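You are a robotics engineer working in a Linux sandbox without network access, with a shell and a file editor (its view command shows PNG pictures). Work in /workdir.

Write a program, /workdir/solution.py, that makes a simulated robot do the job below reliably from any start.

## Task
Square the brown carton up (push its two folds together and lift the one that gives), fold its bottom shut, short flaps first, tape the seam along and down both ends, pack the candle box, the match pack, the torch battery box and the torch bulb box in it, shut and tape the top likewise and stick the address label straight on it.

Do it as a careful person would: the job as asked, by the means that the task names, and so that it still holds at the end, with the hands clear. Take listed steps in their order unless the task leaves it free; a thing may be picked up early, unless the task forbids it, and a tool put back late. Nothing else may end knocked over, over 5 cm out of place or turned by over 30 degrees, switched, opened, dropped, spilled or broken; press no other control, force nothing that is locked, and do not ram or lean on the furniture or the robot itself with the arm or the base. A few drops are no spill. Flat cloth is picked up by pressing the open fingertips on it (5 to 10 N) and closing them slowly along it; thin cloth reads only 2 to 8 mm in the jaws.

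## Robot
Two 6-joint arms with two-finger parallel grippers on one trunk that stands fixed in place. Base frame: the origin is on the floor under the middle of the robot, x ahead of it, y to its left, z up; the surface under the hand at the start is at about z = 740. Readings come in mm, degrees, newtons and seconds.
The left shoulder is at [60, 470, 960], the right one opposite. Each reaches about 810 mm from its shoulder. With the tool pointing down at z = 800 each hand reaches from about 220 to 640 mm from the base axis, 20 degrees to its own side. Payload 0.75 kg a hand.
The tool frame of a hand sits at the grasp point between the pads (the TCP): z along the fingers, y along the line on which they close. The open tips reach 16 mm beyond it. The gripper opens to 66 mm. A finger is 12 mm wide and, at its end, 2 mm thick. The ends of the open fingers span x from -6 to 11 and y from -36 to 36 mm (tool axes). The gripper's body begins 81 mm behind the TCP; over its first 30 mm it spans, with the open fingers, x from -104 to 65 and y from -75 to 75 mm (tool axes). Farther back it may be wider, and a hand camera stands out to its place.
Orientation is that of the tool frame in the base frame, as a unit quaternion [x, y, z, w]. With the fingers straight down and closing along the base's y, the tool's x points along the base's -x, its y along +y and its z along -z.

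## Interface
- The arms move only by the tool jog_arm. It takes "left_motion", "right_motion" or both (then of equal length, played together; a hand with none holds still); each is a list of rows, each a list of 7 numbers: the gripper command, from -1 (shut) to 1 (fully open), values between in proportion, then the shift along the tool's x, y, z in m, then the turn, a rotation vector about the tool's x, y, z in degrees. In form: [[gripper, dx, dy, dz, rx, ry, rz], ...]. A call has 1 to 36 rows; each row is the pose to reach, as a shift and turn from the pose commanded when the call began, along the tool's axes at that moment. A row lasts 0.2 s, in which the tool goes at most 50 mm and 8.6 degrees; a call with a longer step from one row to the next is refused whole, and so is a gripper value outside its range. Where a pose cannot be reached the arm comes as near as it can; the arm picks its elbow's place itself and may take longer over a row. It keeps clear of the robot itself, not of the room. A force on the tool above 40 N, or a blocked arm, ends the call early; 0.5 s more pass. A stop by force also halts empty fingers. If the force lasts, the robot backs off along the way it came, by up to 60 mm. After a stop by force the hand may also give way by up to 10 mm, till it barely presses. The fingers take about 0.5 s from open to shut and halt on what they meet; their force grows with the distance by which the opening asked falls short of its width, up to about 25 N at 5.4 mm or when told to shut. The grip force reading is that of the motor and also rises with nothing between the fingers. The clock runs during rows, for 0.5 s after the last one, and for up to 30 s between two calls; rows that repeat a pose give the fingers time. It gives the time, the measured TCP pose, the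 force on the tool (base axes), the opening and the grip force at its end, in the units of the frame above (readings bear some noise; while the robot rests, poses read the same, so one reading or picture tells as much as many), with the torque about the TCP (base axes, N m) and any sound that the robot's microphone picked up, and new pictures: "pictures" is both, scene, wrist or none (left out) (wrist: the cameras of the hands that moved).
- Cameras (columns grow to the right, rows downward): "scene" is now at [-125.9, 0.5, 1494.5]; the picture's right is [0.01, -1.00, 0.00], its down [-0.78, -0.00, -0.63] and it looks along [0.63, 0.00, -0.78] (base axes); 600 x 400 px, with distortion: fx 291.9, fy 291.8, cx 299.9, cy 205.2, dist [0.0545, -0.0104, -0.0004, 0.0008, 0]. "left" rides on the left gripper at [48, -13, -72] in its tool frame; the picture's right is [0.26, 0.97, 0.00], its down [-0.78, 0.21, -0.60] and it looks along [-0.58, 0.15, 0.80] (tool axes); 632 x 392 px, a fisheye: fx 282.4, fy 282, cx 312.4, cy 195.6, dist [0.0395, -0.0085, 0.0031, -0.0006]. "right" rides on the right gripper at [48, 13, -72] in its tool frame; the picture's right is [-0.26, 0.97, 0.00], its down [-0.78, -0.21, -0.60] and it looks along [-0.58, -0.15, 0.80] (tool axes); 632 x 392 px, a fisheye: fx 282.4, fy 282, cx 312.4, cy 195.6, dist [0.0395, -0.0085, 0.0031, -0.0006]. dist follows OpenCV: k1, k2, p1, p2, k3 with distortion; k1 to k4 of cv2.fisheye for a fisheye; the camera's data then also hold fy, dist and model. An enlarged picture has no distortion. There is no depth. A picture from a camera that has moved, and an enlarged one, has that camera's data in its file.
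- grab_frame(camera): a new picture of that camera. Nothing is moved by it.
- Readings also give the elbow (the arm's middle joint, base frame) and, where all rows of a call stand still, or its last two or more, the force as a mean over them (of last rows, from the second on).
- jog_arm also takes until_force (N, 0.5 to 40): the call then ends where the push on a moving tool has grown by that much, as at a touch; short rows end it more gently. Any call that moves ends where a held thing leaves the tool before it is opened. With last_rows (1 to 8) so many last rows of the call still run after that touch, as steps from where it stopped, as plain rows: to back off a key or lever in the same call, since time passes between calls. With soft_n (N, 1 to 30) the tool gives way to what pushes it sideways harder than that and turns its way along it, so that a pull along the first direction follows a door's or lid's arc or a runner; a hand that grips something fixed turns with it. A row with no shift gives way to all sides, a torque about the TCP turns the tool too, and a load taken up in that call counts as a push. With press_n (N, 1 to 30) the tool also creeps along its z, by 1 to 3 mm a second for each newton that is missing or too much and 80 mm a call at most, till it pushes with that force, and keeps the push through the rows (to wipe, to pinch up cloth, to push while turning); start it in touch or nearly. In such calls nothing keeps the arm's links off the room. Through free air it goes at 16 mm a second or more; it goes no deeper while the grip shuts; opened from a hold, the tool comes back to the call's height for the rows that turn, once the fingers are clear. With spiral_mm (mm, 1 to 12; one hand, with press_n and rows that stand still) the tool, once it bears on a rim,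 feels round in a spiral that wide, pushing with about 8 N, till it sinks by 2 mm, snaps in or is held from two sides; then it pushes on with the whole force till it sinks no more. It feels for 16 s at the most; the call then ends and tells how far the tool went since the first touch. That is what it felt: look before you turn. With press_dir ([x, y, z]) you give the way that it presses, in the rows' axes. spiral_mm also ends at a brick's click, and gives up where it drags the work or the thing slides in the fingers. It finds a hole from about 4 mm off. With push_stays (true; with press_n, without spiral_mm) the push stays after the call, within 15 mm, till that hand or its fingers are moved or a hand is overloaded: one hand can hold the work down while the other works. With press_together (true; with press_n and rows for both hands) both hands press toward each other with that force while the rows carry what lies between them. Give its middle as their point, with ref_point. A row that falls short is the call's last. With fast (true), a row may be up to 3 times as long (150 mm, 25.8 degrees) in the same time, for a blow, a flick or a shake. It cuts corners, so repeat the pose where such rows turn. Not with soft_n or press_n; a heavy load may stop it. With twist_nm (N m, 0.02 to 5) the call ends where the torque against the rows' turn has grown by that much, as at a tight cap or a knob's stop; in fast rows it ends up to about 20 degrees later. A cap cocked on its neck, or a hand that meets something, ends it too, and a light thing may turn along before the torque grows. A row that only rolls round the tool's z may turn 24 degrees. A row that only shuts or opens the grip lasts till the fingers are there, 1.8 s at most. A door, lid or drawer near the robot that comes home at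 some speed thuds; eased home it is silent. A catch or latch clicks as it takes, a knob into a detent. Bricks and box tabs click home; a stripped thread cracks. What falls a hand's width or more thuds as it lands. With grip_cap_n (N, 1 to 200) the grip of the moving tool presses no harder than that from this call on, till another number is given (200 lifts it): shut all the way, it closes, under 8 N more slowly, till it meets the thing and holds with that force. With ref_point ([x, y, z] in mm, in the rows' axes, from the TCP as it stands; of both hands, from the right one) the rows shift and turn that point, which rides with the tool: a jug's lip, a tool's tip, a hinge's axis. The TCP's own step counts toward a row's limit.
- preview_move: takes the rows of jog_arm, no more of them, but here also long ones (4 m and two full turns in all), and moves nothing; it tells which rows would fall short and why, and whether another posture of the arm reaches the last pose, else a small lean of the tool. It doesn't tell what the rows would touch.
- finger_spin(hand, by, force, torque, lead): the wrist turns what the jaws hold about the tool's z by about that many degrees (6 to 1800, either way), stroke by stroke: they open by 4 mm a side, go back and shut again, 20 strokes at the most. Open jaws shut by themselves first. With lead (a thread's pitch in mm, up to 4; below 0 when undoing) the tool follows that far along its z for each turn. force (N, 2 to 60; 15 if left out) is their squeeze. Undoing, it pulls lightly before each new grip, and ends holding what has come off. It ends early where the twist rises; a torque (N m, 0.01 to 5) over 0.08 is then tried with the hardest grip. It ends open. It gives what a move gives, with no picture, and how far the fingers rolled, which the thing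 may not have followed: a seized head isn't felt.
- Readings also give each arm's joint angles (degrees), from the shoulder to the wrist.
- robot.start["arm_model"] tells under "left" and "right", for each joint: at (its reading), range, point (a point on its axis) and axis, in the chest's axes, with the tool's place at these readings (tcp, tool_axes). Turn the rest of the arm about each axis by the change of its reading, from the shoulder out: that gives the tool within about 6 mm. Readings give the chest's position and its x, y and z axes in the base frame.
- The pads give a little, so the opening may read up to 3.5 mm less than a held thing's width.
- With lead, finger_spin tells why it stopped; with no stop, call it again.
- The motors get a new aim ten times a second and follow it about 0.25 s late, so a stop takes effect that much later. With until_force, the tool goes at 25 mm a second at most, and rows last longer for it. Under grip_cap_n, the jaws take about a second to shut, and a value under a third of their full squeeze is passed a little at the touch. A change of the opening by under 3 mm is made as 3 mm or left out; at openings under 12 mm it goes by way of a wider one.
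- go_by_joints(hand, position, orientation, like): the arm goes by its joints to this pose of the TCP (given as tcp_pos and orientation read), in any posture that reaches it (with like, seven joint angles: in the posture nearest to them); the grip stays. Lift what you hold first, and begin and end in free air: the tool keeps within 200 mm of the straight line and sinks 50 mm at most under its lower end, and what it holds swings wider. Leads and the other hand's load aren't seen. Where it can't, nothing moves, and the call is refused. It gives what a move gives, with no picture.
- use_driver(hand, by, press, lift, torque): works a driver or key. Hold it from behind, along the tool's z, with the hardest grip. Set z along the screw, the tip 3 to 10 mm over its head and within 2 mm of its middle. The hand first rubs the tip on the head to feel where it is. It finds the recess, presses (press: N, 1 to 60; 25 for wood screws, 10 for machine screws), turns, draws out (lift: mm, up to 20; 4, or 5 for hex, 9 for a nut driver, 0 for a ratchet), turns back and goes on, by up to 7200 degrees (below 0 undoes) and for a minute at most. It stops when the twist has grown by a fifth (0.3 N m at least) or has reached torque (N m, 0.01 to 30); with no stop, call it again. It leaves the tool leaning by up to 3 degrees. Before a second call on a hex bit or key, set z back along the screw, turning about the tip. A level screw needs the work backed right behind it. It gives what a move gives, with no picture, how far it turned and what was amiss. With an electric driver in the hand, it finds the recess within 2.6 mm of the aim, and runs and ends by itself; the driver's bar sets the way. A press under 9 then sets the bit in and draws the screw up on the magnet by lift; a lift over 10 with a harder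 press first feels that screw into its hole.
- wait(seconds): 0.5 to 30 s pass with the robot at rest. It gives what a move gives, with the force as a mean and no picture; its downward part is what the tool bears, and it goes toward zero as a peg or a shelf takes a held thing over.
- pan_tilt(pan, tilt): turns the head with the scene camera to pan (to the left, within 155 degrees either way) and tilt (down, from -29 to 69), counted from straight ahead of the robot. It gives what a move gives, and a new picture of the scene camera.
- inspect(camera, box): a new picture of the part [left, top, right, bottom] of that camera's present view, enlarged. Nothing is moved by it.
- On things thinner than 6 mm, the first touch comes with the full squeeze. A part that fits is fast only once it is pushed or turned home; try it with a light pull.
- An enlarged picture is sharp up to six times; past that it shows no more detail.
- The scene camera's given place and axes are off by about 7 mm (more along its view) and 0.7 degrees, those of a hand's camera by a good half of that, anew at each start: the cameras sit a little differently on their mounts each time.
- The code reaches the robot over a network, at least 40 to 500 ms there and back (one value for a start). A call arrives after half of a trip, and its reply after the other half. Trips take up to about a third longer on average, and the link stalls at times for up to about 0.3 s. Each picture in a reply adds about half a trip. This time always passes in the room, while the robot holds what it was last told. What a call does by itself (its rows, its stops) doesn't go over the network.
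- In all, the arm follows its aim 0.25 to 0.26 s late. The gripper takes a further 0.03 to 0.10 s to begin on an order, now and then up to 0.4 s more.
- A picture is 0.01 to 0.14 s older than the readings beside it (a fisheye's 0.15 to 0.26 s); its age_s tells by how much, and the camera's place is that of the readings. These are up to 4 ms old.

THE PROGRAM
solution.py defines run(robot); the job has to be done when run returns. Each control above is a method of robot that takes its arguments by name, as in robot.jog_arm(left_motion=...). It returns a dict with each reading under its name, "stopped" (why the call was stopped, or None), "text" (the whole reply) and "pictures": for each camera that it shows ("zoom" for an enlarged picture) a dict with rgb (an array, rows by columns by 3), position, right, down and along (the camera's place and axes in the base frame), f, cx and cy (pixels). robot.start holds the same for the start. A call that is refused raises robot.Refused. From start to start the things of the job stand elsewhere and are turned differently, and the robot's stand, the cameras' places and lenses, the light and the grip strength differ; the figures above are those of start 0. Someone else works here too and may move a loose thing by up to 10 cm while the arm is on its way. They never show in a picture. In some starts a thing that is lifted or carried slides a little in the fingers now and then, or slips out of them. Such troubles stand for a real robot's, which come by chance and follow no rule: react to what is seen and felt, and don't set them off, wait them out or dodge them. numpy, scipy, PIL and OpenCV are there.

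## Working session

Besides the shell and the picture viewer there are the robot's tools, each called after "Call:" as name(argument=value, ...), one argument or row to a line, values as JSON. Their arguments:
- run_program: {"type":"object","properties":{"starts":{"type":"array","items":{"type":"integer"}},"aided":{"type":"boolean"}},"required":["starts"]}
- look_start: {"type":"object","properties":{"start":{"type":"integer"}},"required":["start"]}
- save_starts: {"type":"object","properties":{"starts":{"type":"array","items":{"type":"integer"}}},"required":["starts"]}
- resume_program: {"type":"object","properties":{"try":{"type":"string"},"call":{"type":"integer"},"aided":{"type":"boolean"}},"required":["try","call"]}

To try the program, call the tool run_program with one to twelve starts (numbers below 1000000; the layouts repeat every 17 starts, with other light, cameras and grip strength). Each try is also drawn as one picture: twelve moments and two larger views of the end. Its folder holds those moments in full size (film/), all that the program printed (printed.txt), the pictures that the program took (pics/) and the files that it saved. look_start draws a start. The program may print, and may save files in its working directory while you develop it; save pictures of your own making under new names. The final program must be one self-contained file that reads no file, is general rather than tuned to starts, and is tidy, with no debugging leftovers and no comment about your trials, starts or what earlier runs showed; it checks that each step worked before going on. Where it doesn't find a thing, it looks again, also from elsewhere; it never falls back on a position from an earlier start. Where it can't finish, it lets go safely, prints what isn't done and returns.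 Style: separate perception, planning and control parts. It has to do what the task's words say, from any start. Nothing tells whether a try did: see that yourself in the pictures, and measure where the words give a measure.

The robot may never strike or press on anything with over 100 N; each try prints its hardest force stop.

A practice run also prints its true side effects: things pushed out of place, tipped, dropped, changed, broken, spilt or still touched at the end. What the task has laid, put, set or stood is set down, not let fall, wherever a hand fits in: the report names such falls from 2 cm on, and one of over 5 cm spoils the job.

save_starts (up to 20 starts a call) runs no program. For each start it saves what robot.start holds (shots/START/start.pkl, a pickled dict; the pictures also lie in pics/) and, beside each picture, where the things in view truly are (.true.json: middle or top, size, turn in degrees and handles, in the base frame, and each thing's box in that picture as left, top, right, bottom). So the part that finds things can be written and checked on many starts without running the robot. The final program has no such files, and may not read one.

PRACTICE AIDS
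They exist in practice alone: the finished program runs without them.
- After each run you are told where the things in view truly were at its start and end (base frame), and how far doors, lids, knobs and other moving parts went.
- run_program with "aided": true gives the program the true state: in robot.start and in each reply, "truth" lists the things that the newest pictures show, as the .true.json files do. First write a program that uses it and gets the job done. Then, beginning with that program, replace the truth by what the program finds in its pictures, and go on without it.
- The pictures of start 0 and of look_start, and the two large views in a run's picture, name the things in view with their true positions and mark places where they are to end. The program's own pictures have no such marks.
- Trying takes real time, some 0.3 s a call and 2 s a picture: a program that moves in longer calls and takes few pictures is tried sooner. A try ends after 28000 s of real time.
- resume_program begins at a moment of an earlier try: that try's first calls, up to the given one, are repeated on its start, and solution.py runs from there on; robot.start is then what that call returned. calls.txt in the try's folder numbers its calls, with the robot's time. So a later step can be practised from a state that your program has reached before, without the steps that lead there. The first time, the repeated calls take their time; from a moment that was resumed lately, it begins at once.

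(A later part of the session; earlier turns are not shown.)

```bash
cd /workdir && grep -h "see tape gun (-" runs/10[5-9]*/log.txt runs/11*/log.txt | awk '{print $5,$6}' | sort | tr '\n' ';' | cut -c1-2500; sed -n 40,62p src/30_things.py
```

```text
(-177,-1,42) q0.85;(-177,-4,44) q0.87;(-177,0,42) q0.87;(-178,-2,42) q0.95;(-178,-2,44) q0.91;(-178,-3,42) q0.88;(-178,-3,43) q0.87;(-178,-3,46) q0.85;(-178,-4,42) q0.92;(-178,-4,43) q0.83;(-178,-4,43) q0.96;(-178,-4,44) q0.95;(-178,-4,53) q0.91;(-178,-5,41) q0.84;(-179,-3,42) q0.93;(-179,-3,42) q0.93;(-179,-3,43) q0.82;(-179,-3,43) q0.88;(-179,-3,43) q0.88;(-179,-4,44) q0.94;(-179,-4,46) q0.89;(-179,-4,50) q0.87;(-180,-2,42) q0.90;(-180,-2,42) q0.90;(-180,-3,43) q0.95;(-180,-4,47) q0.93;(-180,-4,53) q0.85;(-181,-1,41) q0.95;(-181,-2,54) q0.84;(-181,-3,44) q0.90;(-181,-4,43) q0.93;(-181,-5,52) q0.79;(-181,-5,52) q0.83;(-182,-5,41) q0.92;(-182,-5,44) q0.89;(-182,-5,52) q0.86;(-182,-6,52) q0.84;(-182,-8,51) q0.94;(-183,-2,42) q0.91;(-183,-5,54) q0.84;(-183,-7,53) q0.93;(-184,-1,42) q0.95;(-184,-7,52) q0.93;(-187,-1,44) q0.87;(-187,-3,43) q0.94;(-187,-5,51) q0.93;


def on_flap(hinge, out, angle, radius, off=0):
    """A point beside a flap that is folded inward from upright by an angle; off counts from its outer face."""
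    return hinge + radius * (Z * cos(angle) - out * sin(angle)) + off * (out * cos(angle) + Z * sin(angle))


LABEL = 76, 114, 75                 # its sides, and how high it lies on the feeder
BOXES = {'candle box': (50, 115, 36), 'torch bulb box': (40, 70, 34),
         'match pack': (52, 74, 30), 'torch battery box': (54, 60, 31)}


ROLLER = 12.            # radius of the tape gun's roller
# The gun's axes run from its handle to its roller, towards its blade and, as it lies, up.
ROLLER_ON_GUN = vec(141.5, -50.5, 29)       # from the table under the gun's middle
TAPE_ROLL = np.array([(54 * cos(a) - 103.5, 54 * sin(a) + 59, w) for a in range(0, 360, 15) for w in (-25, 25)])
TAPE_BAND = np.array([(u, v, w) for u, v in ((-110, 5), (0, -12), (9, -9), (12, 0), (9, 9), (0, 12)) for w in (-25, 25)])
GUN_HANDLE = np.array(list(product((-295, -161), (21, 43), (-16, 16))), float)


class GunHold:
    """How the gun sits in the right jaws: their place along and across its handle, and the fingers' lean."""
```

```bash
cd /workdir && ls runs/128_start78/film | head -30; grep -n "" runs/128_start78/calls.txt | sed -n 55,70p | cut -c1-200
```

```text
00_413s.png
01_439s.png
02_463s.png
03_489s.png
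04_519s.png
05_548s.png
06_548s.png
07_560s.png
08_563s.png
09_565s.png
10_568s.png
11_568s.png
55:55 86.0 s inspect
56:56 86.3 s inspect
57:57 86.6 s inspect
58:58 90.6 s jog_arm
59:59 90.7 s inspect
60:60 91.6 s jog_arm
61:61 92.8 s jog_arm
62:62 94.4 s jog_arm
63:63 97.2 s jog_arm
64:64 105.0 s jog_arm
65:65 107.0 s jog_arm
66:66 107.8 s jog_arm
67:67 109.2 s jog_arm
68:68 110.6 s jog_arm
69:69 112.0 s jog_arm
70:70 113.5 s jog_arm
```

View /workdir/runs/128_start78/film.png

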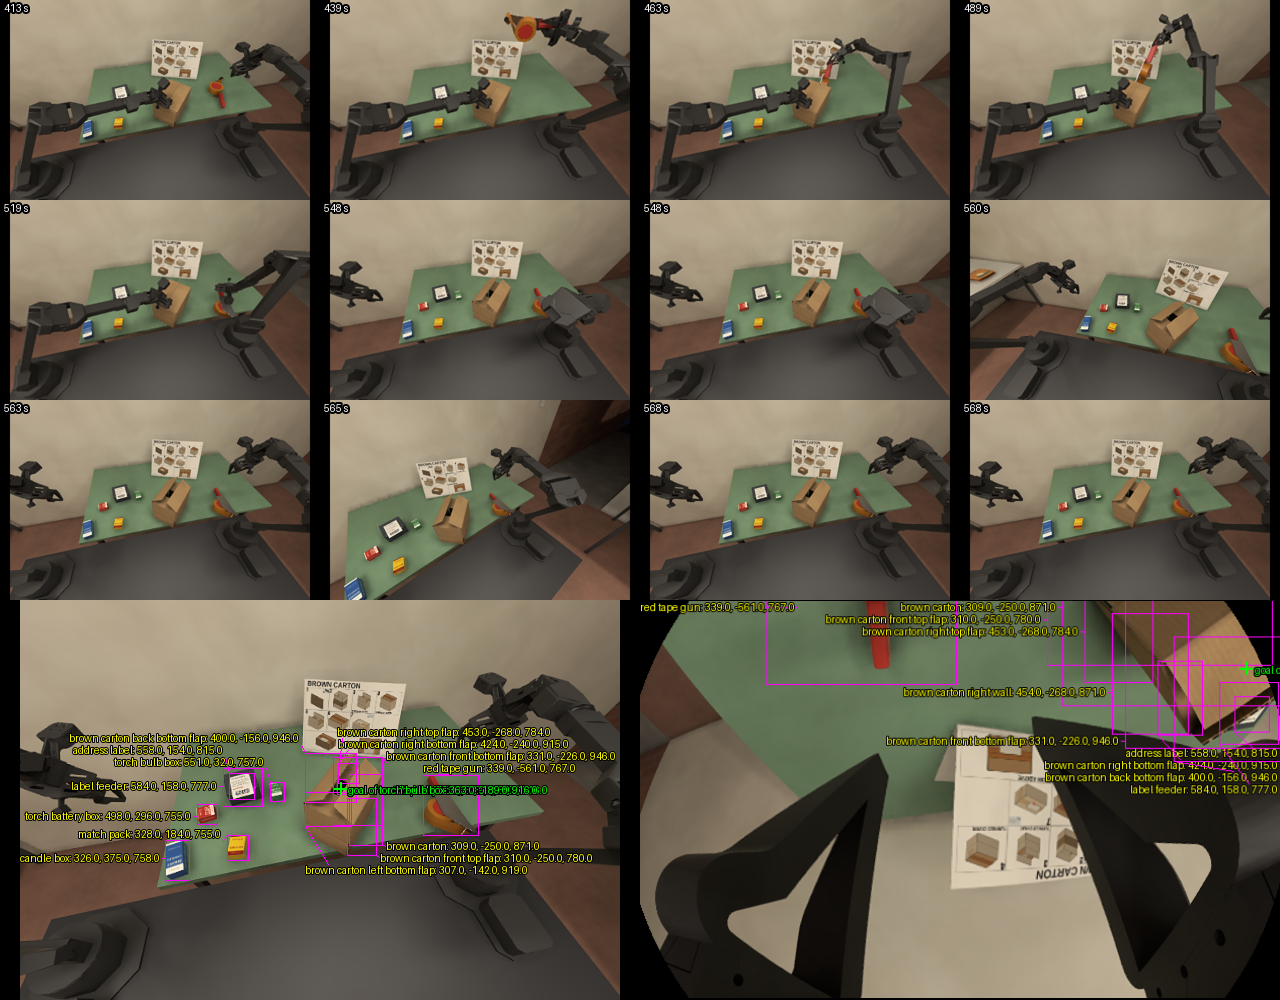

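```bash
cd /workdir && python3 strip.py && awk 'length>130' solution.py | head; wc solution.py; python3 -m pyflakes solution.py 2>&1 | head; grep -n "log(\|peek(\|mark(\|arms(\|oops\|STATE\|open(" solution.py | cut -c1-150 | head; cp solution.py keep/v129.py; rm -rf keep/src129; cp -r src keep/src129; diff keep/v123.py solution.py | cut -c1-160
```

```text
2607 lines; longest 130
  2606  14841 121953 solution.py
python3.13: No module named pyflakes
581:TABLE_TINT = vec(-.22, -.24)        # log(red / green), log(blue / green) of the table in white light
623:        self.red, self.blue = (np.log(self.rgb[..., channel] / self.rgb[..., 1]) for channel in (0, 2))
842:    def mark(self, view):
861:    def mark(self, view):
889:    def mark(self, view):
931:    """The label in the jaws. Its numbers are where they hold it, its yaw and how far it droops at its middle."""
996:    fit, trials = Fit(view, model.shape, model.mark(view), model.outside(view)), []
1010:    qualities, mark = np.array([fit.quality(values) for values in results]), model.mark(view)
1153c1153,1155
<     for more reach it may be turned or canted against the box, which the closing jaws then set straight."""
---
>     for more reach it may be turned or canted against the box, which the closing jaws then set straight,
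>     and for the utmost it leans far and grips short of the middle."""
>     LEANS, FAR_LEANS = (12, 0, 22, 32, 42), (46, 50)
1156a1159
>         self.short = 2.5 * max(0, lean - max(self.LEANS))
1160c1163
<         return by_tip(box.frame.at(0, 0, box.size[2] - 22), R, (2.5, 0, 14))
---
>         return by_tip(box.frame.at(0, -self.end * self.short, box.size[2] - 22 + self.short / 4), R, (2.5, 0, 14))
1166c1169
<         return abs(self.lean - 12) / 2 + abs(self.turn) + 2 * abs(self.cant) + self.roll / 30
---
>         return abs(self.lean - 12) / 2 + abs(self.turn) + 2 * abs(self.cant) + self.roll / 30 + 7 * self.short
1172c1175
<         return (all(freedom(self.side, shifted(pose, Z * up)) > 0 for up in (0, 70))
---
>         return (all(freedom(self.side, shifted(pose, Z * up)) > -self.short / 3.6 for up in (0, 70))
1176,1177c1179,1181
< def grasps(side):
<     choices = product((1, -1), (12, 0, 22, 32, 42), (0, 180), (0, -11, 11, -22, 22, -32, 32), (0, -12, 12))
---
> def grasps(side, far=False):
>     leans, rolls = (Grasp.FAR_LEANS, (0,)) if far else (Grasp.LEANS, (0, 180))
>     choices = product((1, -1), leans, rolls, (0, -11, 11, -22, 22, -32, 32), (0, -12, 12))
1183,1184c1187,1188
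<     for room in (10, 3):
<         for grasp in grasps(side):
---
>     for far, room in product((False, True), (10, 3)):
>         for grasp in grasps(side, far):
1313c1317
<         names = names or [name for name in self.boxes if not self.plan_relay(name)]
---
>         names = names or [name for name in self.boxes if not self.plan_relay(name) or self.plan_relay(name)[0].short]
1515,1516c1519,1520
<     """Moves one of these boxes, if one can be moved."""
<     site = job.site
---
>     """Moves one of these boxes, if one can be moved; a grasp at the utmost reach is the last resort."""
>     site, plans = job.site, {}
1518,1519c1522,1524
<         if site.plan_clearing(name):
<             return transfer(job, name, *site.plan_clearing(name))
---
>         plans[name] = site.plan_clearing(name)
>         if plans[name] and not plans[name][0].short:
>             return transfer(job, name, *plans[name])
1522a1528,1529
>     for name in filter(plans.get, names):
>         return transfer(job, name, *plans[name])
2121c2128,2129
< WALL_FORCE, TOP_FORCE = 5.5, 9      # N on the roller
---
> WALL_FORCE = 5.5                    # N on the roller
> TOP_FORCE = (-50, -10, 55, 85), (9, 11, 11, 9)      # along the seam; in its middle the joints' friction takes more of it
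2195,2196c2203,2204
<             slope = start_slope + (end_slope - start_slope) * k
<             _, z = self.roll(start + (end - start) * k, self.level, slope, -TOP_FORCE * Z)
---
>             s, slope = start + (end - start) * k, start_slope + (end_slope - start_slope) * k
>             _, z = self.roll(s, self.level, slope, -np.interp(s, *TOP_FORCE) * Z)
2198a2207,2208
>             if s < -40:     # the roller may still be settling on the top
>                 self.level = min(self.level, z)
2374a2385,2386
>         if not control.is_parked(control.right):
>             recover_gun(job)
```

Call:
run_program(
  starts=[85,86,87,88,89,90,91,92,93,94,95,96],
)

```text
start 85: the program ran to its end; ended at 1767 s after 869 calls; force stops 0; side effects: none; picture: runs/129_start85/film.png
truly, at the start (base frame, mm): brown carton middle [440.0, -270.0, 742.0], turned -90.0 degrees; candle box middle [425.0, 94.0, 758.0], turned 14.0 degrees; brown carton inside top [395.0, -270.0, 823.0], turned -90.0 degrees; match pack middle [310.0, 14.0, 755.0], turned 174.0 degrees; torch battery box middle [329.0, 131.0, 755.0], turned 153.0 degrees; torch bulb box middle [465.0, -98.0, 757.0], turned 85.0 degrees; address label middle [535.0, 50.0, 815.0], turned -90.0 degrees; label feeder middle [561.0, 50.0, 777.0], turned -90.0 degrees; brown carton left bottom flap middle [353.0, -235.0, 748.0], turned to 0.0 degrees (shut 90.0, open 0.0); brown carton front bottom flap middle [349.0, -270.0, 742.0], turned to 0.0 degrees (shut 90.0, open 0.0); brown carton left wall middle [440.0, -235.0, 748.0], turned to 2.0 degrees (shut 90.0, open 0.0); brown carton back bottom flap middle [349.0, -430.0, 751.0], turned to 0.0 degrees (shut 90.0, open 0.0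); brown carton back wall middle [440.0, -430.0, 751.0], turned to 178.0 degrees (shut 90.0, open 0.0); brown carton left top flap middle [527.0, -235.0, 748.0], turned to 0.0 degrees (shut 90.0, open 0.0); brown carton front top flap middle [531.0, -270.0, 742.0], turned to 0.0 degrees (shut 90.0, open 0.0); brown carton back top flap middle [531.0, -430.0, 751.0], turned to 0.0 degrees (shut 90.0, open 0.0)
truly, at the end (base frame, mm): brown carton middle [408.0, -130.0, 792.0], turned -44.0 degrees; candle box middle [357.0, -213.0, 764.0], turned 136.0 degrees; brown carton inside top [351.0, -189.0, 748.0], turned -44.0 degrees; match pack middle [333.0, -217.0, 796.0], turned 131.0 degrees; torch battery box middle [378.0, -160.0, 797.0], turned 136.0 degrees; torch bulb box middle [356.0, -143.0, 763.0], turned 136.0 degrees; address label middle [370.0, -161.0, 845.0], turned -134.0 degrees; red tape gun middle [457.0, -663.0, 769.0], turned 4.0 degrees; brown carton right top flap middle [406.0, -241.0, 837.0], turned to 93.3 degrees (shut 90.0, open 0.0); brown carton back top flap middle [322.0, -218.0, 843.0], turned to 90.3 degrees (shut 90.0, open 0.0); brown carton right wall middle [435.0, -270.0, 792.0], turned to 90.3 degrees (shut 90.0, open 0.0); brown carton back wall middle [294.0, -247.0, 792.0], turned to 89.7 degrees (shut 90.0, open 0.0); brown carton front top flap middle [380.0, -159.0, 843.0], turned to 90.4 degrees (shut 90.0, open 0.0); brown carton back bottom flap middle [322.0, -218.0, 742.0], turned to 90.0 degrees (shut 90.0, open 0.0); brown carton left top flap middle [296.0, -136.0, 838.0], turned to 91.7 degrees (shut 90.0, open 0.0)
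truly, parts that move: brown carton left bottom flap turns from 90 (shut) to 0 (open) degrees: 0 at the start, 0 to 153.6 on the way, 89.7 at the end; brown carton front bottom flap turns from 90 (shut) to 0 (open) degrees: 0 at the start, -3 to 90.5 on the way, 90 at the end; brown carton left wall turns from 90 (shut) to 0 (open) degrees: 2 at the start, 2 to 135 on the way, 90.3 at the end; brown carton back bottom flap turns from 90 (shut) to 0 (open) degrees: 0 at the start, -9.8 to 90.5 on the way, 90 at the end; brown carton back wall turns from 90 (shut) to 0 (open) degrees: 178 at the start, 45 to 178 on the way, 89.7 at the end; brown carton left top flap turns from 90 (shut) to 0 (open) degrees: 0 at the start, 0 to 153.5 on the way, 91.7 at the end; brown carton front top flap turns from 90 (shut) to 0 (open) degrees: 0 at the start, -76 to 90.5 on the way, 90.4 at the end; brown carton back top flap turns from 90 (shut) to 0 (open) degrees: 0 at the start, -78.5 to 90.5 on the way, 90.3 at the end
The carton is packed, taped and labelled.

start 86: the program ran to its end; ended at 1677 s after 939 calls; force stops 0; side effects: none; picture: runs/129_start86/film.png
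truly, at the start (base frame, mm): brown carton middle [438.0, -204.0, 742.0], turned -86.0 degrees; candle box middle [346.0, 26.0, 758.0], turned -110.0 degrees; brown carton inside top [394.0, -208.0, 823.0], turned -86.0 degrees; match pack middle [483.0, 26.0, 755.0], turned -123.0 degrees; torch battery box middle [379.0, 230.0, 755.0], turned -41.0 degrees; torch bulb box middle [573.0, 69.0, 757.0], turned 169.0 degrees; address label middle [517.0, 196.0, 815.0], turned -67.0 degrees; brown carton left wall middle [436.0, -169.0, 748.0], turned to 2.0 degrees (shut 90.0, open 0.0); brown carton left bottom flap middle [348.0, -176.0, 748.0], turned to 0.0 degrees (shut 90.0, open 0.0); brown carton front bottom flap middle [347.0, -211.0, 742.0], turned to 0.0 degrees (shut 90.0, open 0.0); brown carton left top flap middle [523.0, -163.0, 748.0], turned to 0.0 degrees (shut 90.0, open 0.0); brown carton front top flap middle [529.0, -198.0, 742.0], turned to 0.0 degrees (shut 90.0, open 0.0); brown carton back wall middle [450.0, -364.0, 751.0], turned to 178.0 degrees (shut 90.0, open 0.0); brown carton back bottom flap middle [359.0, -370.0, 751.0], turned to 0.0 degrees (shut 90.0, open 0.0); brown carton back top flap middle [541.0, -357.0, 751.0], turned to 0.0 degrees (shut 90.0, open 0.0); label feeder middle [541.0, 206.0, 777.0], turned -67.0 degrees
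truly, at the end (base frame, mm): brown carton middle [407.0, -129.0, 792.0], turned -43.0 degrees; candle box middle [358.0, -211.0, 764.0], turned -43.0 degrees; brown carton inside top [351.0, -189.0, 748.0], turned -43.0 degrees; match pack middle [332.0, -216.0, 795.0], turned -48.0 degrees; torch battery box middle [379.0, -158.0, 797.0], turned -43.0 degrees; torch bulb box middle [354.0, -143.0, 763.0], turned 137.0 degrees; address label middle [368.0, -161.0, 845.0], turned -132.0 degrees; brown carton right top flap middle [406.0, -240.0, 837.0], turned to 93.5 degrees (shut 90.0, open 0.0); brown carton back top flap middle [322.0, -219.0, 843.0], turned to 90.3 degrees (shut 90.0, open 0.0); brown carton right wall middle [436.0, -268.0, 792.0], turned to 90.4 degrees (shut 90.0, open 0.0); red tape gun middle [553.0, -585.0, 769.0], turned -2.0 degrees; brown carton back wall middle [294.0, -248.0, 792.0], turned to 89.6 degrees (shut 90.0, open 0.0); label feeder middle [539.0, 207.0, 777.0], turned -69.0 degrees; brown carton front top flap middle [379.0, -159.0, 843.0], turned to 90.5 degrees (shut 90.0, open 0.0); brown carton back bottom flap middle [322.0, -219.0, 742.0], turned to 90.0 degrees (shut 90.0, open 0.0); brown carton left top flap middle [294.0, -137.0, 838.0], turned to 92.3 degrees (shut 90.0, open 0.0)
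truly, parts that move: brown carton left wall turns from 90 (shut) to 0 (open) degrees: 2 at the start, 2 to 135 on the way, 90.4 at the end; brown carton left bottom flap turns from 90 (shut) to 0 (open) degrees: 0 at the start, 0 to 156.2 on the way, 89.7 at the end; brown carton front bottom flap turns from 90 (shut) to 0 (open) degrees: 0 at the start, -5.3 to 90.5 on the way, 90 at the end; brown carton left top flap turns from 90 (shut) to 0 (open) degrees: 0 at the start, 0 to 152.3 on the way, 92.3 at the end; brown carton front top flap turns from 90 (shut) to 0 (open) degrees: 0 at the start, -76.5 to 90.5 on the way, 90.5 at the end; brown carton back wall turns from 90 (shut) to 0 (open) degrees: 178 at the start, 45 to 178 on the way, 89.6 at the end; brown carton back bottom flap turns from 90 (shut) to 0 (open) degrees: 0 at the start, -10.3 to 90.5 on the way, 90 at the end; brown carton back top flap turns from 90 (shut) to 0 (open) degrees: 0 at the start, -77.6 to 90.5 on the way, 90.3 at the end
The carton is packed, taped and labelled.

start 87: the program ran to its end; ended at 1618 s after 869 calls; force stops 0; side effects: none; picture: runs/129_start87/film.png
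truly, at the start (base frame, mm): brown carton middle [360.0, -188.0, 742.0], turned -84.0 degrees; candle box middle [331.0, 35.0, 758.0], turned -82.0 degrees; brown carton inside top [316.0, -192.0, 823.0], turned -84.0 degrees; match pack middle [423.0, 274.0, 755.0], turned 151.0 degrees; torch battery box middle [394.0, 131.0, 755.0], turned -91.0 degrees; torch bulb box middle [554.0, -69.0, 757.0], turned -68.0 degrees; address label middle [573.0, 160.0, 815.0], turned -67.0 degrees; brown carton back wall middle [377.0, -347.0, 751.0], turned to 178.0 degrees (shut 90.0, open 0.0); brown carton back top flap middle [467.0, -338.0, 751.0], turned to 0.0 degrees (shut 90.0, open 0.0); brown carton back bottom flap middle [286.0, -356.0, 751.0], turned to 0.0 degrees (shut 90.0, open 0.0); brown carton left wall middle [357.0, -153.0, 748.0], turned to 2.0 degrees (shut 90.0, open 0.0); brown carton front top flap middle [451.0, -178.0, 742.0], turned to 0.0 degrees (shut 90.0, open 0.0); brown carton left top flap middle [444.0, -144.0, 748.0], turned to 0.0 degrees (shut 90.0, open 0.0); brown carton front bottom flap middle [270.0, -197.0, 742.0], turned to 0.0 degrees (shut 90.0, open 0.0); brown carton left bottom flap middle [270.0, -162.0, 748.0], turned to 0.0 degrees (shut 90.0, open 0.0); label feeder middle [596.0, 170.0, 777.0], turned -67.0 degrees
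truly, at the end (base frame, mm): brown carton middle [414.0, -131.0, 792.0], turned -42.0 degrees; candle box middle [370.0, -219.0, 764.0], turned -40.0 degrees; brown carton inside top [359.0, -192.0, 748.0], turned -42.0 degrees; match pack middle [346.0, -224.0, 795.0], turned 135.0 degrees; torch battery box middle [388.0, -162.0, 797.0], turned -40.0 degrees; address label middle [379.0, -163.0, 845.0], turned -131.0 degrees; brown carton right top flap middle [417.0, -245.0, 837.0], turned to 92.9 degrees (shut 90.0, open 0.0); brown carton back top flap middle [335.0, -226.0, 843.0], turned to 90.3 degrees (shut 90.0, open 0.0); red tape gun middle [561.0, -545.0, 769.0], turned -5.0 degrees; brown carton back wall middle [308.0, -256.0, 792.0], turned to 91.8 degrees (shut 90.0, open 0.0); brown carton right wall middle [448.0, -272.0, 792.0], turned to 88.2 degrees (shut 90.0, open 0.0); brown carton front top flap middle [387.0, -161.0, 843.0], turned to 90.3 degrees (shut 90.0, open 0.0); brown carton back bottom flap middle [335.0, -226.0, 742.0], turned to 90.0 degrees (shut 90.0, open 0.0); brown carton left top flap middle [305.0, -142.0, 839.0], turned to 90.3 degrees (shut 90.0, open 0.0); label feeder middle [596.0, 170.0, 777.0], turned -67.0 degrees
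truly, parts that move: brown carton back wall turns from 90 (shut) to 0 (open) degrees: 178 at the start, 45 to 178 on the way, 91.8 at the end; brown carton back top flap turns from 90 (shut) to 0 (open) degrees: 0 at the start, -77 to 90.4 on the way, 90.3 at the end; brown carton back bottom flap turns from 90 (shut) to 0 (open) degrees: 0 at the start, -9.5 to 90.3 on the way, 90 at the end; brown carton left wall turns from 90 (shut) to 0 (open) degrees: 2 at the start, 2 to 135 on the way, 88.2 at the end; brown carton front top flap turns from 90 (shut) to 0 (open) degrees: 0 at the start, -74.5 to 90.4 on the way, 90.3 at the end; brown carton left top flap turns from 90 (shut) to 0 (open) degrees: 0 at the start, 0 to 152.8 on the way, 90.3 at the end; brown carton front bottom flap turns from 90 (shut) to 0 (open) degrees: 0 at the start, -1.7 to 90.3 on the way, 90 at the end; brown carton left bottom flap turns from 90 (shut) to 0 (open) degrees: 0 at the start, 0 to 152.4 on the way, 89.7 at the end
Trying the step lay_strip again because the roller left the top.
The carton is packed, taped and labelled.

start 88: the program ran to its end; ended at 1614 s after 874 calls; force stops 0; side effects: none; picture: runs/129_start88/film.png
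truly, at the start (base frame, mm): brown carton middle [440.0, -270.0, 742.0], turned -90.0 degrees; candle box middle [497.0, -68.0, 758.0], turned -76.0 degrees; brown carton inside top [395.0, -270.0, 823.0], turned -90.0 degrees; match pack middle [437.0, 113.0, 755.0], turned 179.0 degrees; torch battery box middle [341.0, 155.0, 755.0], turned 71.0 degrees; torch bulb box middle [322.0, -9.0, 757.0], turned -62.0 degrees; address label middle [535.0, 50.0, 815.0], turned -90.0 degrees; brown carton back wall middle [440.0, -430.0, 751.0], turned to 178.0 degrees (shut 90.0, open 0.0); brown carton back bottom flap middle [349.0, -430.0, 751.0], turned to 0.0 degrees (shut 90.0, open 0.0); brown carton back top flap middle [531.0, -430.0, 751.0], turned to 0.0 degrees (shut 90.0, open 0.0); label feeder middle [561.0, 50.0, 777.0], turned -90.0 degrees; brown carton left wall middle [440.0, -235.0, 748.0], turned to 2.0 degrees (shut 90.0, open 0.0); brown carton front bottom flap middle [349.0, -270.0, 742.0], turned to 0.0 degrees (shut 90.0, open 0.0); brown carton front top flap middle [531.0, -270.0, 742.0], turned to 0.0 degrees (shut 90.0, open 0.0); brown carton left bottom flap middle [353.0, -235.0, 748.0], turned to 0.0 degrees (shut 90.0, open 0.0); brown carton left top flap middle [527.0, -235.0, 748.0], turned to 0.0 degrees (shut 90.0, open 0.0)
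truly, at the end (base frame, mm): brown carton middle [415.0, -136.0, 792.0], turned -45.0 degrees; candle box middle [362.0, -220.0, 764.0], turned -45.0 degrees; brown carton inside top [357.0, -193.0, 748.0], turned -45.0 degrees; match pack middle [337.0, -221.0, 795.0], turned 130.0 degrees; torch battery box middle [384.0, -165.0, 797.0], turned 135.0 degrees; torch bulb box middle [362.0, -147.0, 763.0], turned -45.0 degrees; address label middle [380.0, -164.0, 845.0], turned -135.0 degrees; red tape gun middle [457.0, -670.0, 769.0], turned 3.0 degrees; brown carton right top flap middle [410.0, -248.0, 837.0], turned to 92.6 degrees (shut 90.0, open 0.0); brown carton back top flap middle [328.0, -223.0, 843.0], turned to 90.3 degrees (shut 90.0, open 0.0); brown carton right wall middle [439.0, -277.0, 792.0], turned to 89.5 degrees (shut 90.0, open 0.0); brown carton back wall middle [299.0, -251.0, 792.0], turned to 90.5 degrees (shut 90.0, open 0.0); brown carton front top flap middle [386.0, -164.0, 843.0], turned to 90.4 degrees (shut 90.0, open 0.0); brown carton back bottom flap middle [328.0, -223.0, 742.0], turned to 90.0 degrees (shut 90.0, open 0.0); brown carton left top flap middle [304.0, -139.0, 838.0], turned to 91.7 degrees (shut 90.0, open 0.0)
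truly, parts that move: brown carton back wall turns from 90 (shut) to 0 (open) degrees: 178 at the start, 45 to 178 on the way, 90.5 at the end; brown carton back bottom flap turns from 90 (shut) to 0 (open) degrees: 0 at the start, -9 to 90.5 on the way, 90 at the end; brown carton back top flap turns from 90 (shut) to 0 (open) degrees: 0 at the start, -77.8 to 90.5 on the way, 90.3 at the end; brown carton left wall turns from 90 (shut) to 0 (open) degrees: 2 at the start, 2 to 135 on the way, 89.5 at the end; brown carton front bottom flap turns from 90 (shut) to 0 (open) degrees: 0 at the start, -4 to 90.6 on the way, 90 at the end; brown carton front top flap turns from 90 (shut) to 0 (open) degrees: 0 at the start, -76.3 to 90.5 on the way, 90.4 at the end; brown carton left bottom flap turns from 90 (shut) to 0 (open) degrees: 0 at the start, 0 to 154.2 on the way, 89.7 at the end; brown carton left top flap turns from 90 (shut) to 0 (open) degrees: 0 at the start, 0 to 150.6 on the way, 91.7 at the end
The carton is packed, taped and labelled.

start 89: the program ran to its end; ended at 1781 s after 859 calls; force stops 0; side effects: none; picture: runs/129_start89/film.png
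truly, at the start (base frame, mm): candle box middle [343.0, -64.0, 758.0], turned 137.0 degrees; brown carton inside top [395.0, -320.0, 823.0], turned -90.0 degrees; match pack middle [321.0, 88.0, 755.0], turned 153.0 degrees; torch battery box middle [417.0, 84.0, 755.0], turned -140.0 degrees; torch bulb box middle [571.0, -166.0, 757.0], turned 114.0 degrees; address label middle [535.0, 0.0, 815.0], turned -90.0 degrees; brown carton left bottom flap middle [353.0, -285.0, 748.0], turned to 0.0 degrees (shut 90.0, open 0.0); brown carton front bottom flap middle [349.0, -320.0, 742.0], turned to 0.0 degrees (shut 90.0, open 0.0); brown carton back bottom flap middle [349.0, -480.0, 751.0], turned to 0.0 degrees (shut 90.0, open 0.0); brown carton left wall middle [440.0, -285.0, 748.0], turned to 2.0 degrees (shut 90.0, open 0.0); brown carton back wall middle [440.0, -480.0, 751.0], turned to 178.0 degrees (shut 90.0, open 0.0); label feeder middle [561.0, 0.0, 777.0], turned -90.0 degrees; brown carton left top flap middle [527.0, -285.0, 748.0], turned to 0.0 degrees (shut 90.0, open 0.0); brown carton front top flap middle [531.0, -320.0, 742.0], turned to 0.0 degrees (shut 90.0, open 0.0); brown carton back top flap middle [531.0, -480.0, 751.0], turned to 0.0 degrees (shut 90.0, open 0.0)
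truly, at the end (base frame, mm): brown carton middle [411.0, -129.0, 792.0], turned -43.0 degrees; candle box middle [363.0, -216.0, 764.0], turned 137.0 degrees; brown carton inside top [356.0, -189.0, 748.0], turned -43.0 degrees; match pack middle [339.0, -220.0, 796.0], turned 136.0 degrees; torch battery box middle [385.0, -158.0, 797.0], turned -44.0 degrees; torch bulb box middle [361.0, -143.0, 763.0], turned 139.0 degrees; address label middle [376.0, -161.0, 845.0], turned -136.0 degrees; brown carton right top flap middle [412.0, -242.0, 837.0], turned to 92.7 degrees (shut 90.0, open 0.0); brown carton back top flap middle [331.0, -222.0, 843.0], turned to 90.2 degrees (shut 90.0, open 0.0); red tape gun middle [458.0, -716.0, 769.0], turned 3.0 degrees; brown carton back wall middle [303.0, -252.0, 792.0], turned to 91.4 degrees (shut 90.0, open 0.0); brown carton right wall middle [443.0, -269.0, 792.0], turned to 88.6 degrees (shut 90.0, open 0.0); brown carton front top flap middle [383.0, -158.0, 843.0], turned to 90.4 degrees (shut 90.0, open 0.0); brown carton back bottom flap middle [330.0, -222.0, 742.0], turned to 90.0 degrees (shut 90.0, open 0.0); brown carton left top flap middle [302.0, -138.0, 838.0], turned to 92.0 degrees (shut 90.0, open 0.0)
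truly, parts that move: brown carton left bottom flap turns from 90 (shut) to 0 (open) degrees: 0 at the start, 0 to 153.5 on the way, 89.7 at the end; brown carton front bottom flap turns from 90 (shut) to 0 (open) degrees: 0 at the start, -3.5 to 90.4 on the way, 90 at the end; brown carton back bottom flap turns from 90 (shut) to 0 (open) degrees: 0 at the start, -8.4 to 90.5 on the way, 90 at the end; brown carton left wall turns from 90 (shut) to 0 (open) degrees: 2 at the start, 2 to 135 on the way, 88.6 at the end; brown carton back wall turns from 90 (shut) to 0 (open) degrees: 178 at the start, 45 to 178 on the way, 91.4 at the end; brown carton left top flap turns from 90 (shut) to 0 (open) degrees: 0 at the start, 0 to 153.2 on the way, 92 at the end; brown carton front top flap turns from 90 (shut) to 0 (open) degrees: 0 at the start, -76.4 to 90.4 on the way, 90.4 at the end; brown carton back top flap turns from 90 (shut) to 0 (open) degrees: 0 at the start, -78.9 to 90.4 on the way, 90.2 at the end
The carton is packed, taped and labelled.

start 90: the program ran to its end; ended at 1510 s after 876 calls; force stops 0; side effects: none; picture: runs/129_start90/film.png
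truly, at the start (base frame, mm): candle box middle [348.0, -15.0, 758.0], turned 25.0 degrees; brown carton inside top [422.0, -233.0, 823.0], turned -89.0 degrees; match pack middle [288.0, 164.0, 755.0], turned -177.0 degrees; torch battery box middle [387.0, 97.0, 755.0], turned 178.0 degrees; torch bulb box middle [458.0, -49.0, 757.0], turned -45.0 degrees; address label middle [506.0, 84.0, 815.0], turned -74.0 degrees; brown carton left bottom flap middle [379.0, -199.0, 748.0], turned to 0.0 degrees (shut 90.0, open 0.0); brown carton front bottom flap middle [375.0, -234.0, 742.0], turned to 0.0 degrees (shut 90.0, open 0.0); brown carton left wall middle [466.0, -198.0, 748.0], turned to 2.0 degrees (shut 90.0, open 0.0); label feeder middle [531.0, 91.0, 777.0], turned -74.0 degrees; brown carton back bottom flap middle [377.0, -394.0, 751.0], turned to 0.0 degrees (shut 90.0, open 0.0); brown carton left top flap middle [554.0, -197.0, 748.0], turned to 0.0 degrees (shut 90.0, open 0.0); brown carton front top flap middle [558.0, -232.0, 742.0], turned to 0.0 degrees (shut 90.0, open 0.0); brown carton back wall middle [469.0, -393.0, 751.0], turned to 178.0 degrees (shut 90.0, open 0.0)
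truly, at the end (base frame, mm): brown carton middle [406.0, -135.0, 792.0], turned -45.0 degrees; candle box middle [356.0, -220.0, 764.0], turned 135.0 degrees; brown carton inside top [348.0, -193.0, 748.0], turned -45.0 degrees; match pack middle [327.0, -222.0, 795.0], turned 136.0 degrees; torch battery box middle [377.0, -166.0, 797.0], turned 136.0 degrees; torch bulb box middle [356.0, -149.0, 763.0], turned -44.0 degrees; address label middle [369.0, -167.0, 845.0], turned -136.0 degrees; red tape gun middle [431.0, -588.0, 769.0], turned 17.0 degrees; brown carton right top flap middle [403.0, -249.0, 836.0], turned to 94.8 degrees (shut 90.0, open 0.0); brown carton back top flap middle [322.0, -225.0, 843.0], turned to 90.3 degrees (shut 90.0, open 0.0); brown carton right wall middle [432.0, -277.0, 792.0], turned to 88.5 degrees (shut 90.0, open 0.0); brown carton back wall middle [293.0, -254.0, 792.0], turned to 91.5 degrees (shut 90.0, open 0.0); brown carton front top flap middle [377.0, -164.0, 843.0], turned to 90.4 degrees (shut 90.0, open 0.0); brown carton back bottom flap middle [322.0, -225.0, 742.0], turned to 90.0 degrees (shut 90.0, open 0.0); brown carton left top flap middle [296.0, -140.0, 837.0], turned to 92.6 degrees (shut 90.0, open 0.0); label feeder middle [531.0, 91.0, 777.0], turned -74.0 degrees
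truly, parts that move: brown carton left bottom flap turns from 90 (shut) to 0 (open) degrees: 0 at the start, 0 to 156.7 on the way, 89.7 at the end; brown carton front bottom flap turns from 90 (shut) to 0 (open) degrees: 0 at the start, -4.7 to 90.4 on the way, 90 at the end; brown carton left wall turns from 90 (shut) to 0 (open) degrees: 2 at the start, 2 to 135 on the way, 88.5 at the end; brown carton back bottom flap turns from 90 (shut) to 0 (open) degrees: 0 at the start, -7.8 to 90.4 on the way, 90 at the end; brown carton left top flap turns from 90 (shut) to 0 (open) degrees: 0 at the start, 0 to 153.4 on the way, 92.6 at the end; brown carton front top flap turns from 90 (shut) to 0 (open) degrees: 0 at the start, -76.3 to 90.4 on the way, 90.4 at the end; brown carton back wall turns from 90 (shut) to 0 (open) degrees: 178 at the start, 45 to 178 on the way, 91.5 at the end; brown carton back top flap turns from 90 (shut) to 0 (open) degrees: 0 at the start, -79.8 to 90.5 on the way, 90.3 at the end
The carton is packed, taped and labelled.

start 91: the program ran to its end; ended at 1713 s after 918 calls; force stops 0; side effects: none; picture: runs/129_start91/film.png
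truly, at the start (base frame, mm): candle box middle [404.0, -17.0, 758.0], turned 93.0 degrees; brown carton inside top [465.0, -243.0, 823.0], turned -87.0 degrees; match pack middle [381.0, 86.0, 755.0], turned -55.0 degrees; torch battery box middle [506.0, 161.0, 755.0], turned 106.0 degrees; torch bulb box middle [572.0, -1.0, 757.0], turned 60.0 degrees; address label middle [612.0, 143.0, 815.0], turned -96.0 degrees; brown carton left bottom flap middle [420.0, -210.0, 748.0], turned to 0.0 degrees (shut 90.0, open 0.0); brown carton front bottom flap middle [418.0, -245.0, 742.0], turned to 0.0 degrees (shut 90.0, open 0.0); brown carton left wall middle [507.0, -205.0, 748.0], turned to 2.0 degrees (shut 90.0, open 0.0); brown carton back bottom flap middle [427.0, -405.0, 751.0], turned to 0.0 degrees (shut 90.0, open 0.0); brown carton back wall middle [518.0, -400.0, 751.0], turned to 178.0 degrees (shut 90.0, open 0.0); brown carton left top flap middle [595.0, -200.0, 748.0], turned to 0.0 degrees (shut 90.0, open 0.0); brown carton front top flap middle [601.0, -235.0, 742.0], turned to 0.0 degrees (shut 90.0, open 0.0); brown carton back top flap middle [609.0, -395.0, 751.0], turned to 0.0 degrees (shut 90.0, open 0.0)
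truly, at the end (base frame, mm): brown carton middle [440.0, -135.0, 792.0], turned -44.0 degrees; match pack middle [365.0, -222.0, 795.0], turned -48.0 degrees; torch battery box middle [411.0, -162.0, 797.0], turned 136.0 degrees; torch bulb box middle [388.0, -145.0, 763.0], turned 136.0 degrees; address label middle [406.0, -166.0, 845.0], turned -134.0 degrees; red tape gun middle [510.0, -635.0, 769.0], turned -18.0 degrees; brown carton right top flap middle [439.0, -247.0, 837.0], turned to 93.0 degrees (shut 90.0, open 0.0); brown carton back top flap middle [355.0, -224.0, 843.0], turned to 90.4 degrees (shut 90.0, open 0.0); brown carton back wall middle [327.0, -253.0, 792.0], turned to 90.0 degrees (shut 90.0, open 0.0); brown carton right wall middle [468.0, -275.0, 792.0], turned to 90.0 degrees (shut 90.0, open 0.0); brown carton front top flap middle [412.0, -165.0, 843.0], turned to 90.4 degrees (shut 90.0, open 0.0); brown carton back bottom flap middle [355.0, -224.0, 742.0], turned to 90.0 degrees (shut 90.0, open 0.0); brown carton left top flap middle [328.0, -142.0, 837.0], turned to 92.5 degrees (shut 90.0, open 0.0)
truly, parts that move: brown carton left bottom flap turns from 90 (shut) to 0 (open) degrees: 0 at the start, 0 to 153.5 on the way, 89.7 at the end; brown carton front bottom flap turns from 90 (shut) to 0 (open) degrees: 0 at the start, -2.8 to 90.5 on the way, 90 at the end; brown carton left wall turns from 90 (shut) to 0 (open) degrees: 2 at the start, 2 to 135 on the way, 90 at the end; brown carton back bottom flap turns from 90 (shut) to 0 (open) degrees: 0 at the start, -8.2 to 90.5 on the way, 90 at the end; brown carton back wall turns from 90 (shut) to 0 (open) degrees: 178 at the start, 45 to 178 on the way, 90 at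 the end; brown carton left top flap turns from 90 (shut) to 0 (open) degrees: 0 at the start, 0 to 151.9 on the way, 92.5 at the end; brown carton front top flap turns from 90 (shut) to 0 (open) degrees: 0 at the start, -74.9 to 90.5 on the way, 90.4 at the end; brown carton back top flap turns from 90 (shut) to 0 (open) degrees: 0 at the start, -77.3 to 90.5 on the way, 90.4 at the end
The carton is packed, taped and labelled.

start 92: the program ran to its end; ended at 1225 s after 735 calls; force stops 0; side effects: none; picture: runs/129_start92/film.png
truly, at the start (base frame, mm): brown carton middle [330.0, -265.0, 742.0], turned -90.0 degrees; candle box middle [289.0, 45.0, 758.0], turned -2.0 degrees; brown carton inside top [285.0, -265.0, 823.0], turned -90.0 degrees; match pack middle [525.0, -58.0, 755.0], turned 92.0 degrees; torch battery box middle [397.0, 58.0, 755.0], turned -83.0 degrees; torch bulb box middle [463.0, 220.0, 757.0], turned -5.0 degrees; address label middle [541.0, 89.0, 815.0], turned -95.0 degrees; brown carton back top flap middle [420.0, -426.0, 751.0], turned to 0.0 degrees (shut 90.0, open 0.0); brown carton back wall middle [328.0, -425.0, 751.0], turned to 178.0 degrees (shut 90.0, open 0.0); brown carton front top flap middle [421.0, -266.0, 742.0], turned to 0.0 degrees (shut 90.0, open 0.0); label feeder middle [566.0, 87.0, 777.0], turned -95.0 degrees; brown carton left top flap middle [417.0, -231.0, 748.0], turned to 0.0 degrees (shut 90.0, open 0.0); brown carton left wall middle [330.0, -230.0, 748.0], turned to 2.0 degrees (shut 90.0, open 0.0); brown carton back bottom flap middle [237.0, -425.0, 751.0], turned to 0.0 degrees (shut 90.0, open 0.0); brown carton front bottom flap middle [238.0, -265.0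, 742.0], turned to 0.0 degrees (shut 90.0, open 0.0); brown carton left bottom flap middle [243.0, -230.0, 748.0], turned to 0.0 degrees (shut 90.0, open 0.0)
truly, at the end (base frame, mm): brown carton middle [408.0, -129.0, 792.0], turned -46.0 degrees; candle box middle [358.0, -217.0, 764.0], turned -45.0 degrees; brown carton inside top [349.0, -186.0, 748.0], turned -46.0 degrees; match pack middle [431.0, 343.0, 777.0], turned -18.0 degrees; torch battery box middle [534.0, 323.0, 755.0], turned -107.0 degrees; torch bulb box middle [356.0, -139.0, 764.0], turned -46.0 degrees; address label middle [541.0, 89.0, 815.0], turned -95.0 degrees; brown carton right top flap middle [434.0, -272.0, 880.0], turned to -1.1 degrees (shut 90.0, open 0.0); brown carton back top flap middle [276.0, -266.0, 874.0], turned to -39.9 degrees (shut 90.0, open 0.0); red tape gun middle [451.0, -627.0, 769.0], turned -8.0 degrees; brown carton right wall middle [433.0, -272.0, 792.0], turned to 87.7 degrees (shut 90.0, open 0.0); brown carton back wall middle [295.0, -248.0, 792.0], turned to 92.3 degrees (shut 90.0, open 0.0); brown carton right bottom flap middle [404.0, -244.0, 746.0], turned to 89.9 degrees (shut 90.0, open 0.0); brown carton back bottom flap middle [324.0, -220.0, 742.0], turned to 90.2 degrees (shut 90.0, open 0.0); brown carton front top flap middle [425.0, -112.0, 876.0], turned to -36.9 degrees (shut 90.0, open 0.0); brown carton left top flap middle [269.0, -105.0, 880.0], turned to 0.0 degrees (shut 90.0, open 0.0)
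truly, parts that move: brown carton back top flap turns from 90 (shut) to 0 (open) degrees: 0 at the start, -80.1 to 2.5 on the way, -39.9 at the end; brown carton back wall turns from 90 (shut) to 0 (open) degrees: 178 at the start, 45 to 178 on the way, 92.3 at the end; brown carton front top flap turns from 90 (shut) to 0 (open) degrees: 0 at the start, -75.4 to 2.6 on the way, -36.9 at the end; brown carton left top flap turns from 90 (shut) to 0 (open) degrees: 0 at the start, 0 to 0 on the way, 0 at the end; brown carton left wall turns from 90 (shut) to 0 (open) degrees: 2 at the start, 2 to 135 on the way, 87.7 at the end; brown carton back bottom flap turns from 90 (shut) to 0 (open) degrees: 0 at the start, -8.8 to 90.4 on the way, 90.2 at the end; brown carton front bottom flap turns from 90 (shut) to 0 (open) degrees: 0 at the start, -4.3 to 90.4 on the way, 90.2 at the end; brown carton left bottom flap turns from 90 (shut) to 0 (open) degrees: 0 at the start, 0 to 152.3 on the way, 89.9 at the end
Trying the step clear_work_place again because the match pack was not found.
Trying the step clear_work_place again because the match pack was not found.
Trying the step pack again because the match pack was not found.
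Trying the step pack again because the match pack was not found.
Stopped because the match pack was not found. Not done: packing the boxes; shutting and taping its top; sticking the label on.

start 93: the program ran to its end; ended at 1537 s after 888 calls; force stops 0; side effects: none; picture: runs/129_start93/film.png
truly, at the start (base frame, mm): brown carton middle [386.0, -202.0, 742.0], turned -76.0 degrees; candle box middle [552.0, -28.0, 758.0], turned 83.0 degrees; brown carton inside top [343.0, -213.0, 823.0], turned -76.0 degrees; match pack middle [333.0, -20.0, 755.0], turned -117.0 degrees; torch battery box middle [332.0, 80.0, 755.0], turned 147.0 degrees; torch bulb box middle [379.0, 205.0, 757.0], turned -61.0 degrees; address label middle [518.0, 92.0, 815.0], turned -68.0 degrees; brown carton left wall middle [377.0, -168.0, 748.0], turned to 2.0 degrees (shut 90.0, open 0.0); brown carton left bottom flap middle [292.0, -189.0, 748.0], turned to 0.0 degrees (shut 90.0, open 0.0); brown carton front bottom flap middle [297.0, -224.0, 742.0], turned to 0.0 degrees (shut 90.0, open 0.0); brown carton left top flap middle [462.0, -146.0, 748.0], turned to 0.0 degrees (shut 90.0, open 0.0); brown carton front top flap middle [474.0, -179.0, 742.0], turned to 0.0 degrees (shut 90.0, open 0.0); brown carton back wall middle [425.0, -357.0, 751.0], turned to 178.0 degrees (shut 90.0, open 0.0); brown carton back bottom flap middle [336.0, -379.0, 751.0], turned to 0.0 degrees (shut 90.0, open 0.0); label feeder middle [542.0, 102.0, 777.0], turned -68.0 degrees; brown carton back top flap middle [513.0, -334.0, 751.0], turned to 0.0 degrees (shut 90.0, open 0.0)
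truly, at the end (base frame, mm): brown carton middle [409.0, -135.0, 792.0], turned -42.0 degrees; brown carton inside top [355.0, -196.0, 748.0], turned -42.0 degrees; match pack middle [341.0, -226.0, 795.0], turned -41.0 degrees; torch battery box middle [383.0, -166.0, 796.0], turned 139.0 degrees; torch bulb box middle [356.0, -146.0, 764.0], turned -41.0 degrees; address label middle [378.0, -164.0, 845.0], turned -132.0 degrees; brown carton right top flap middle [412.0, -248.0, 837.0], turned to 93.7 degrees (shut 90.0, open 0.0); brown carton back top flap middle [329.0, -228.0, 843.0], turned to 90.3 degrees (shut 90.0, open 0.0); brown carton right wall middle [443.0, -275.0, 792.0], turned to 89.2 degrees (shut 90.0, open 0.0); brown carton back wall middle [302.0, -259.0, 792.0], turned to 90.8 degrees (shut 90.0, open 0.0); red tape gun middle [570.0, -643.0, 769.0], turned -14.0 degrees; brown carton front top flap middle [382.0, -166.0, 843.0], turned to 90.4 degrees (shut 90.0, open 0.0); brown carton back bottom flap middle [329.0, -228.0, 742.0], turned to 90.0 degrees (shut 90.0, open 0.0); brown carton left top flap middle [299.0, -146.0, 838.0], turned to 92.1 degrees (shut 90.0, open 0.0); label feeder middle [542.0, 102.0, 777.0], turned -68.0 degrees
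truly, parts that move: brown carton left wall turns from 90 (shut) to 0 (open) degrees: 2 at the start, 2 to 135 on the way, 89.2 at the end; brown carton left bottom flap turns from 90 (shut) to 0 (open) degrees: 0 at the start, 0 to 155.2 on the way, 89.7 at the end; brown carton front bottom flap turns from 90 (shut) to 0 (open) degrees: 0 at the start, -5.4 to 90.4 on the way, 90 at the end; brown carton left top flap turns from 90 (shut) to 0 (open) degrees: 0 at the start, 0 to 151.4 on the way, 92.1 at the end; brown carton front top flap turns from 90 (shut) to 0 (open) degrees: 0 at the start, -76.6 to 90.5 on the way, 90.4 at the end; brown carton back wall turns from 90 (shut) to 0 (open) degrees: 178 at the start, 45 to 178 on the way, 90.8 at the end; brown carton back bottom flap turns from 90 (shut) to 0 (open) degrees: 0 at the start, -8.9 to 90.4 on the way, 90 at the end; brown carton back top flap turns from 90 (shut) to 0 (open) degrees: 0 at the start, -78.6 to 90.5 on the way, 90.3 at the end
The carton is packed, taped and labelled.

start 94: the program ran to its end; ended at 1614 s after 899 calls; force stops 0; side effects: none; picture: runs/129_start94/film.png
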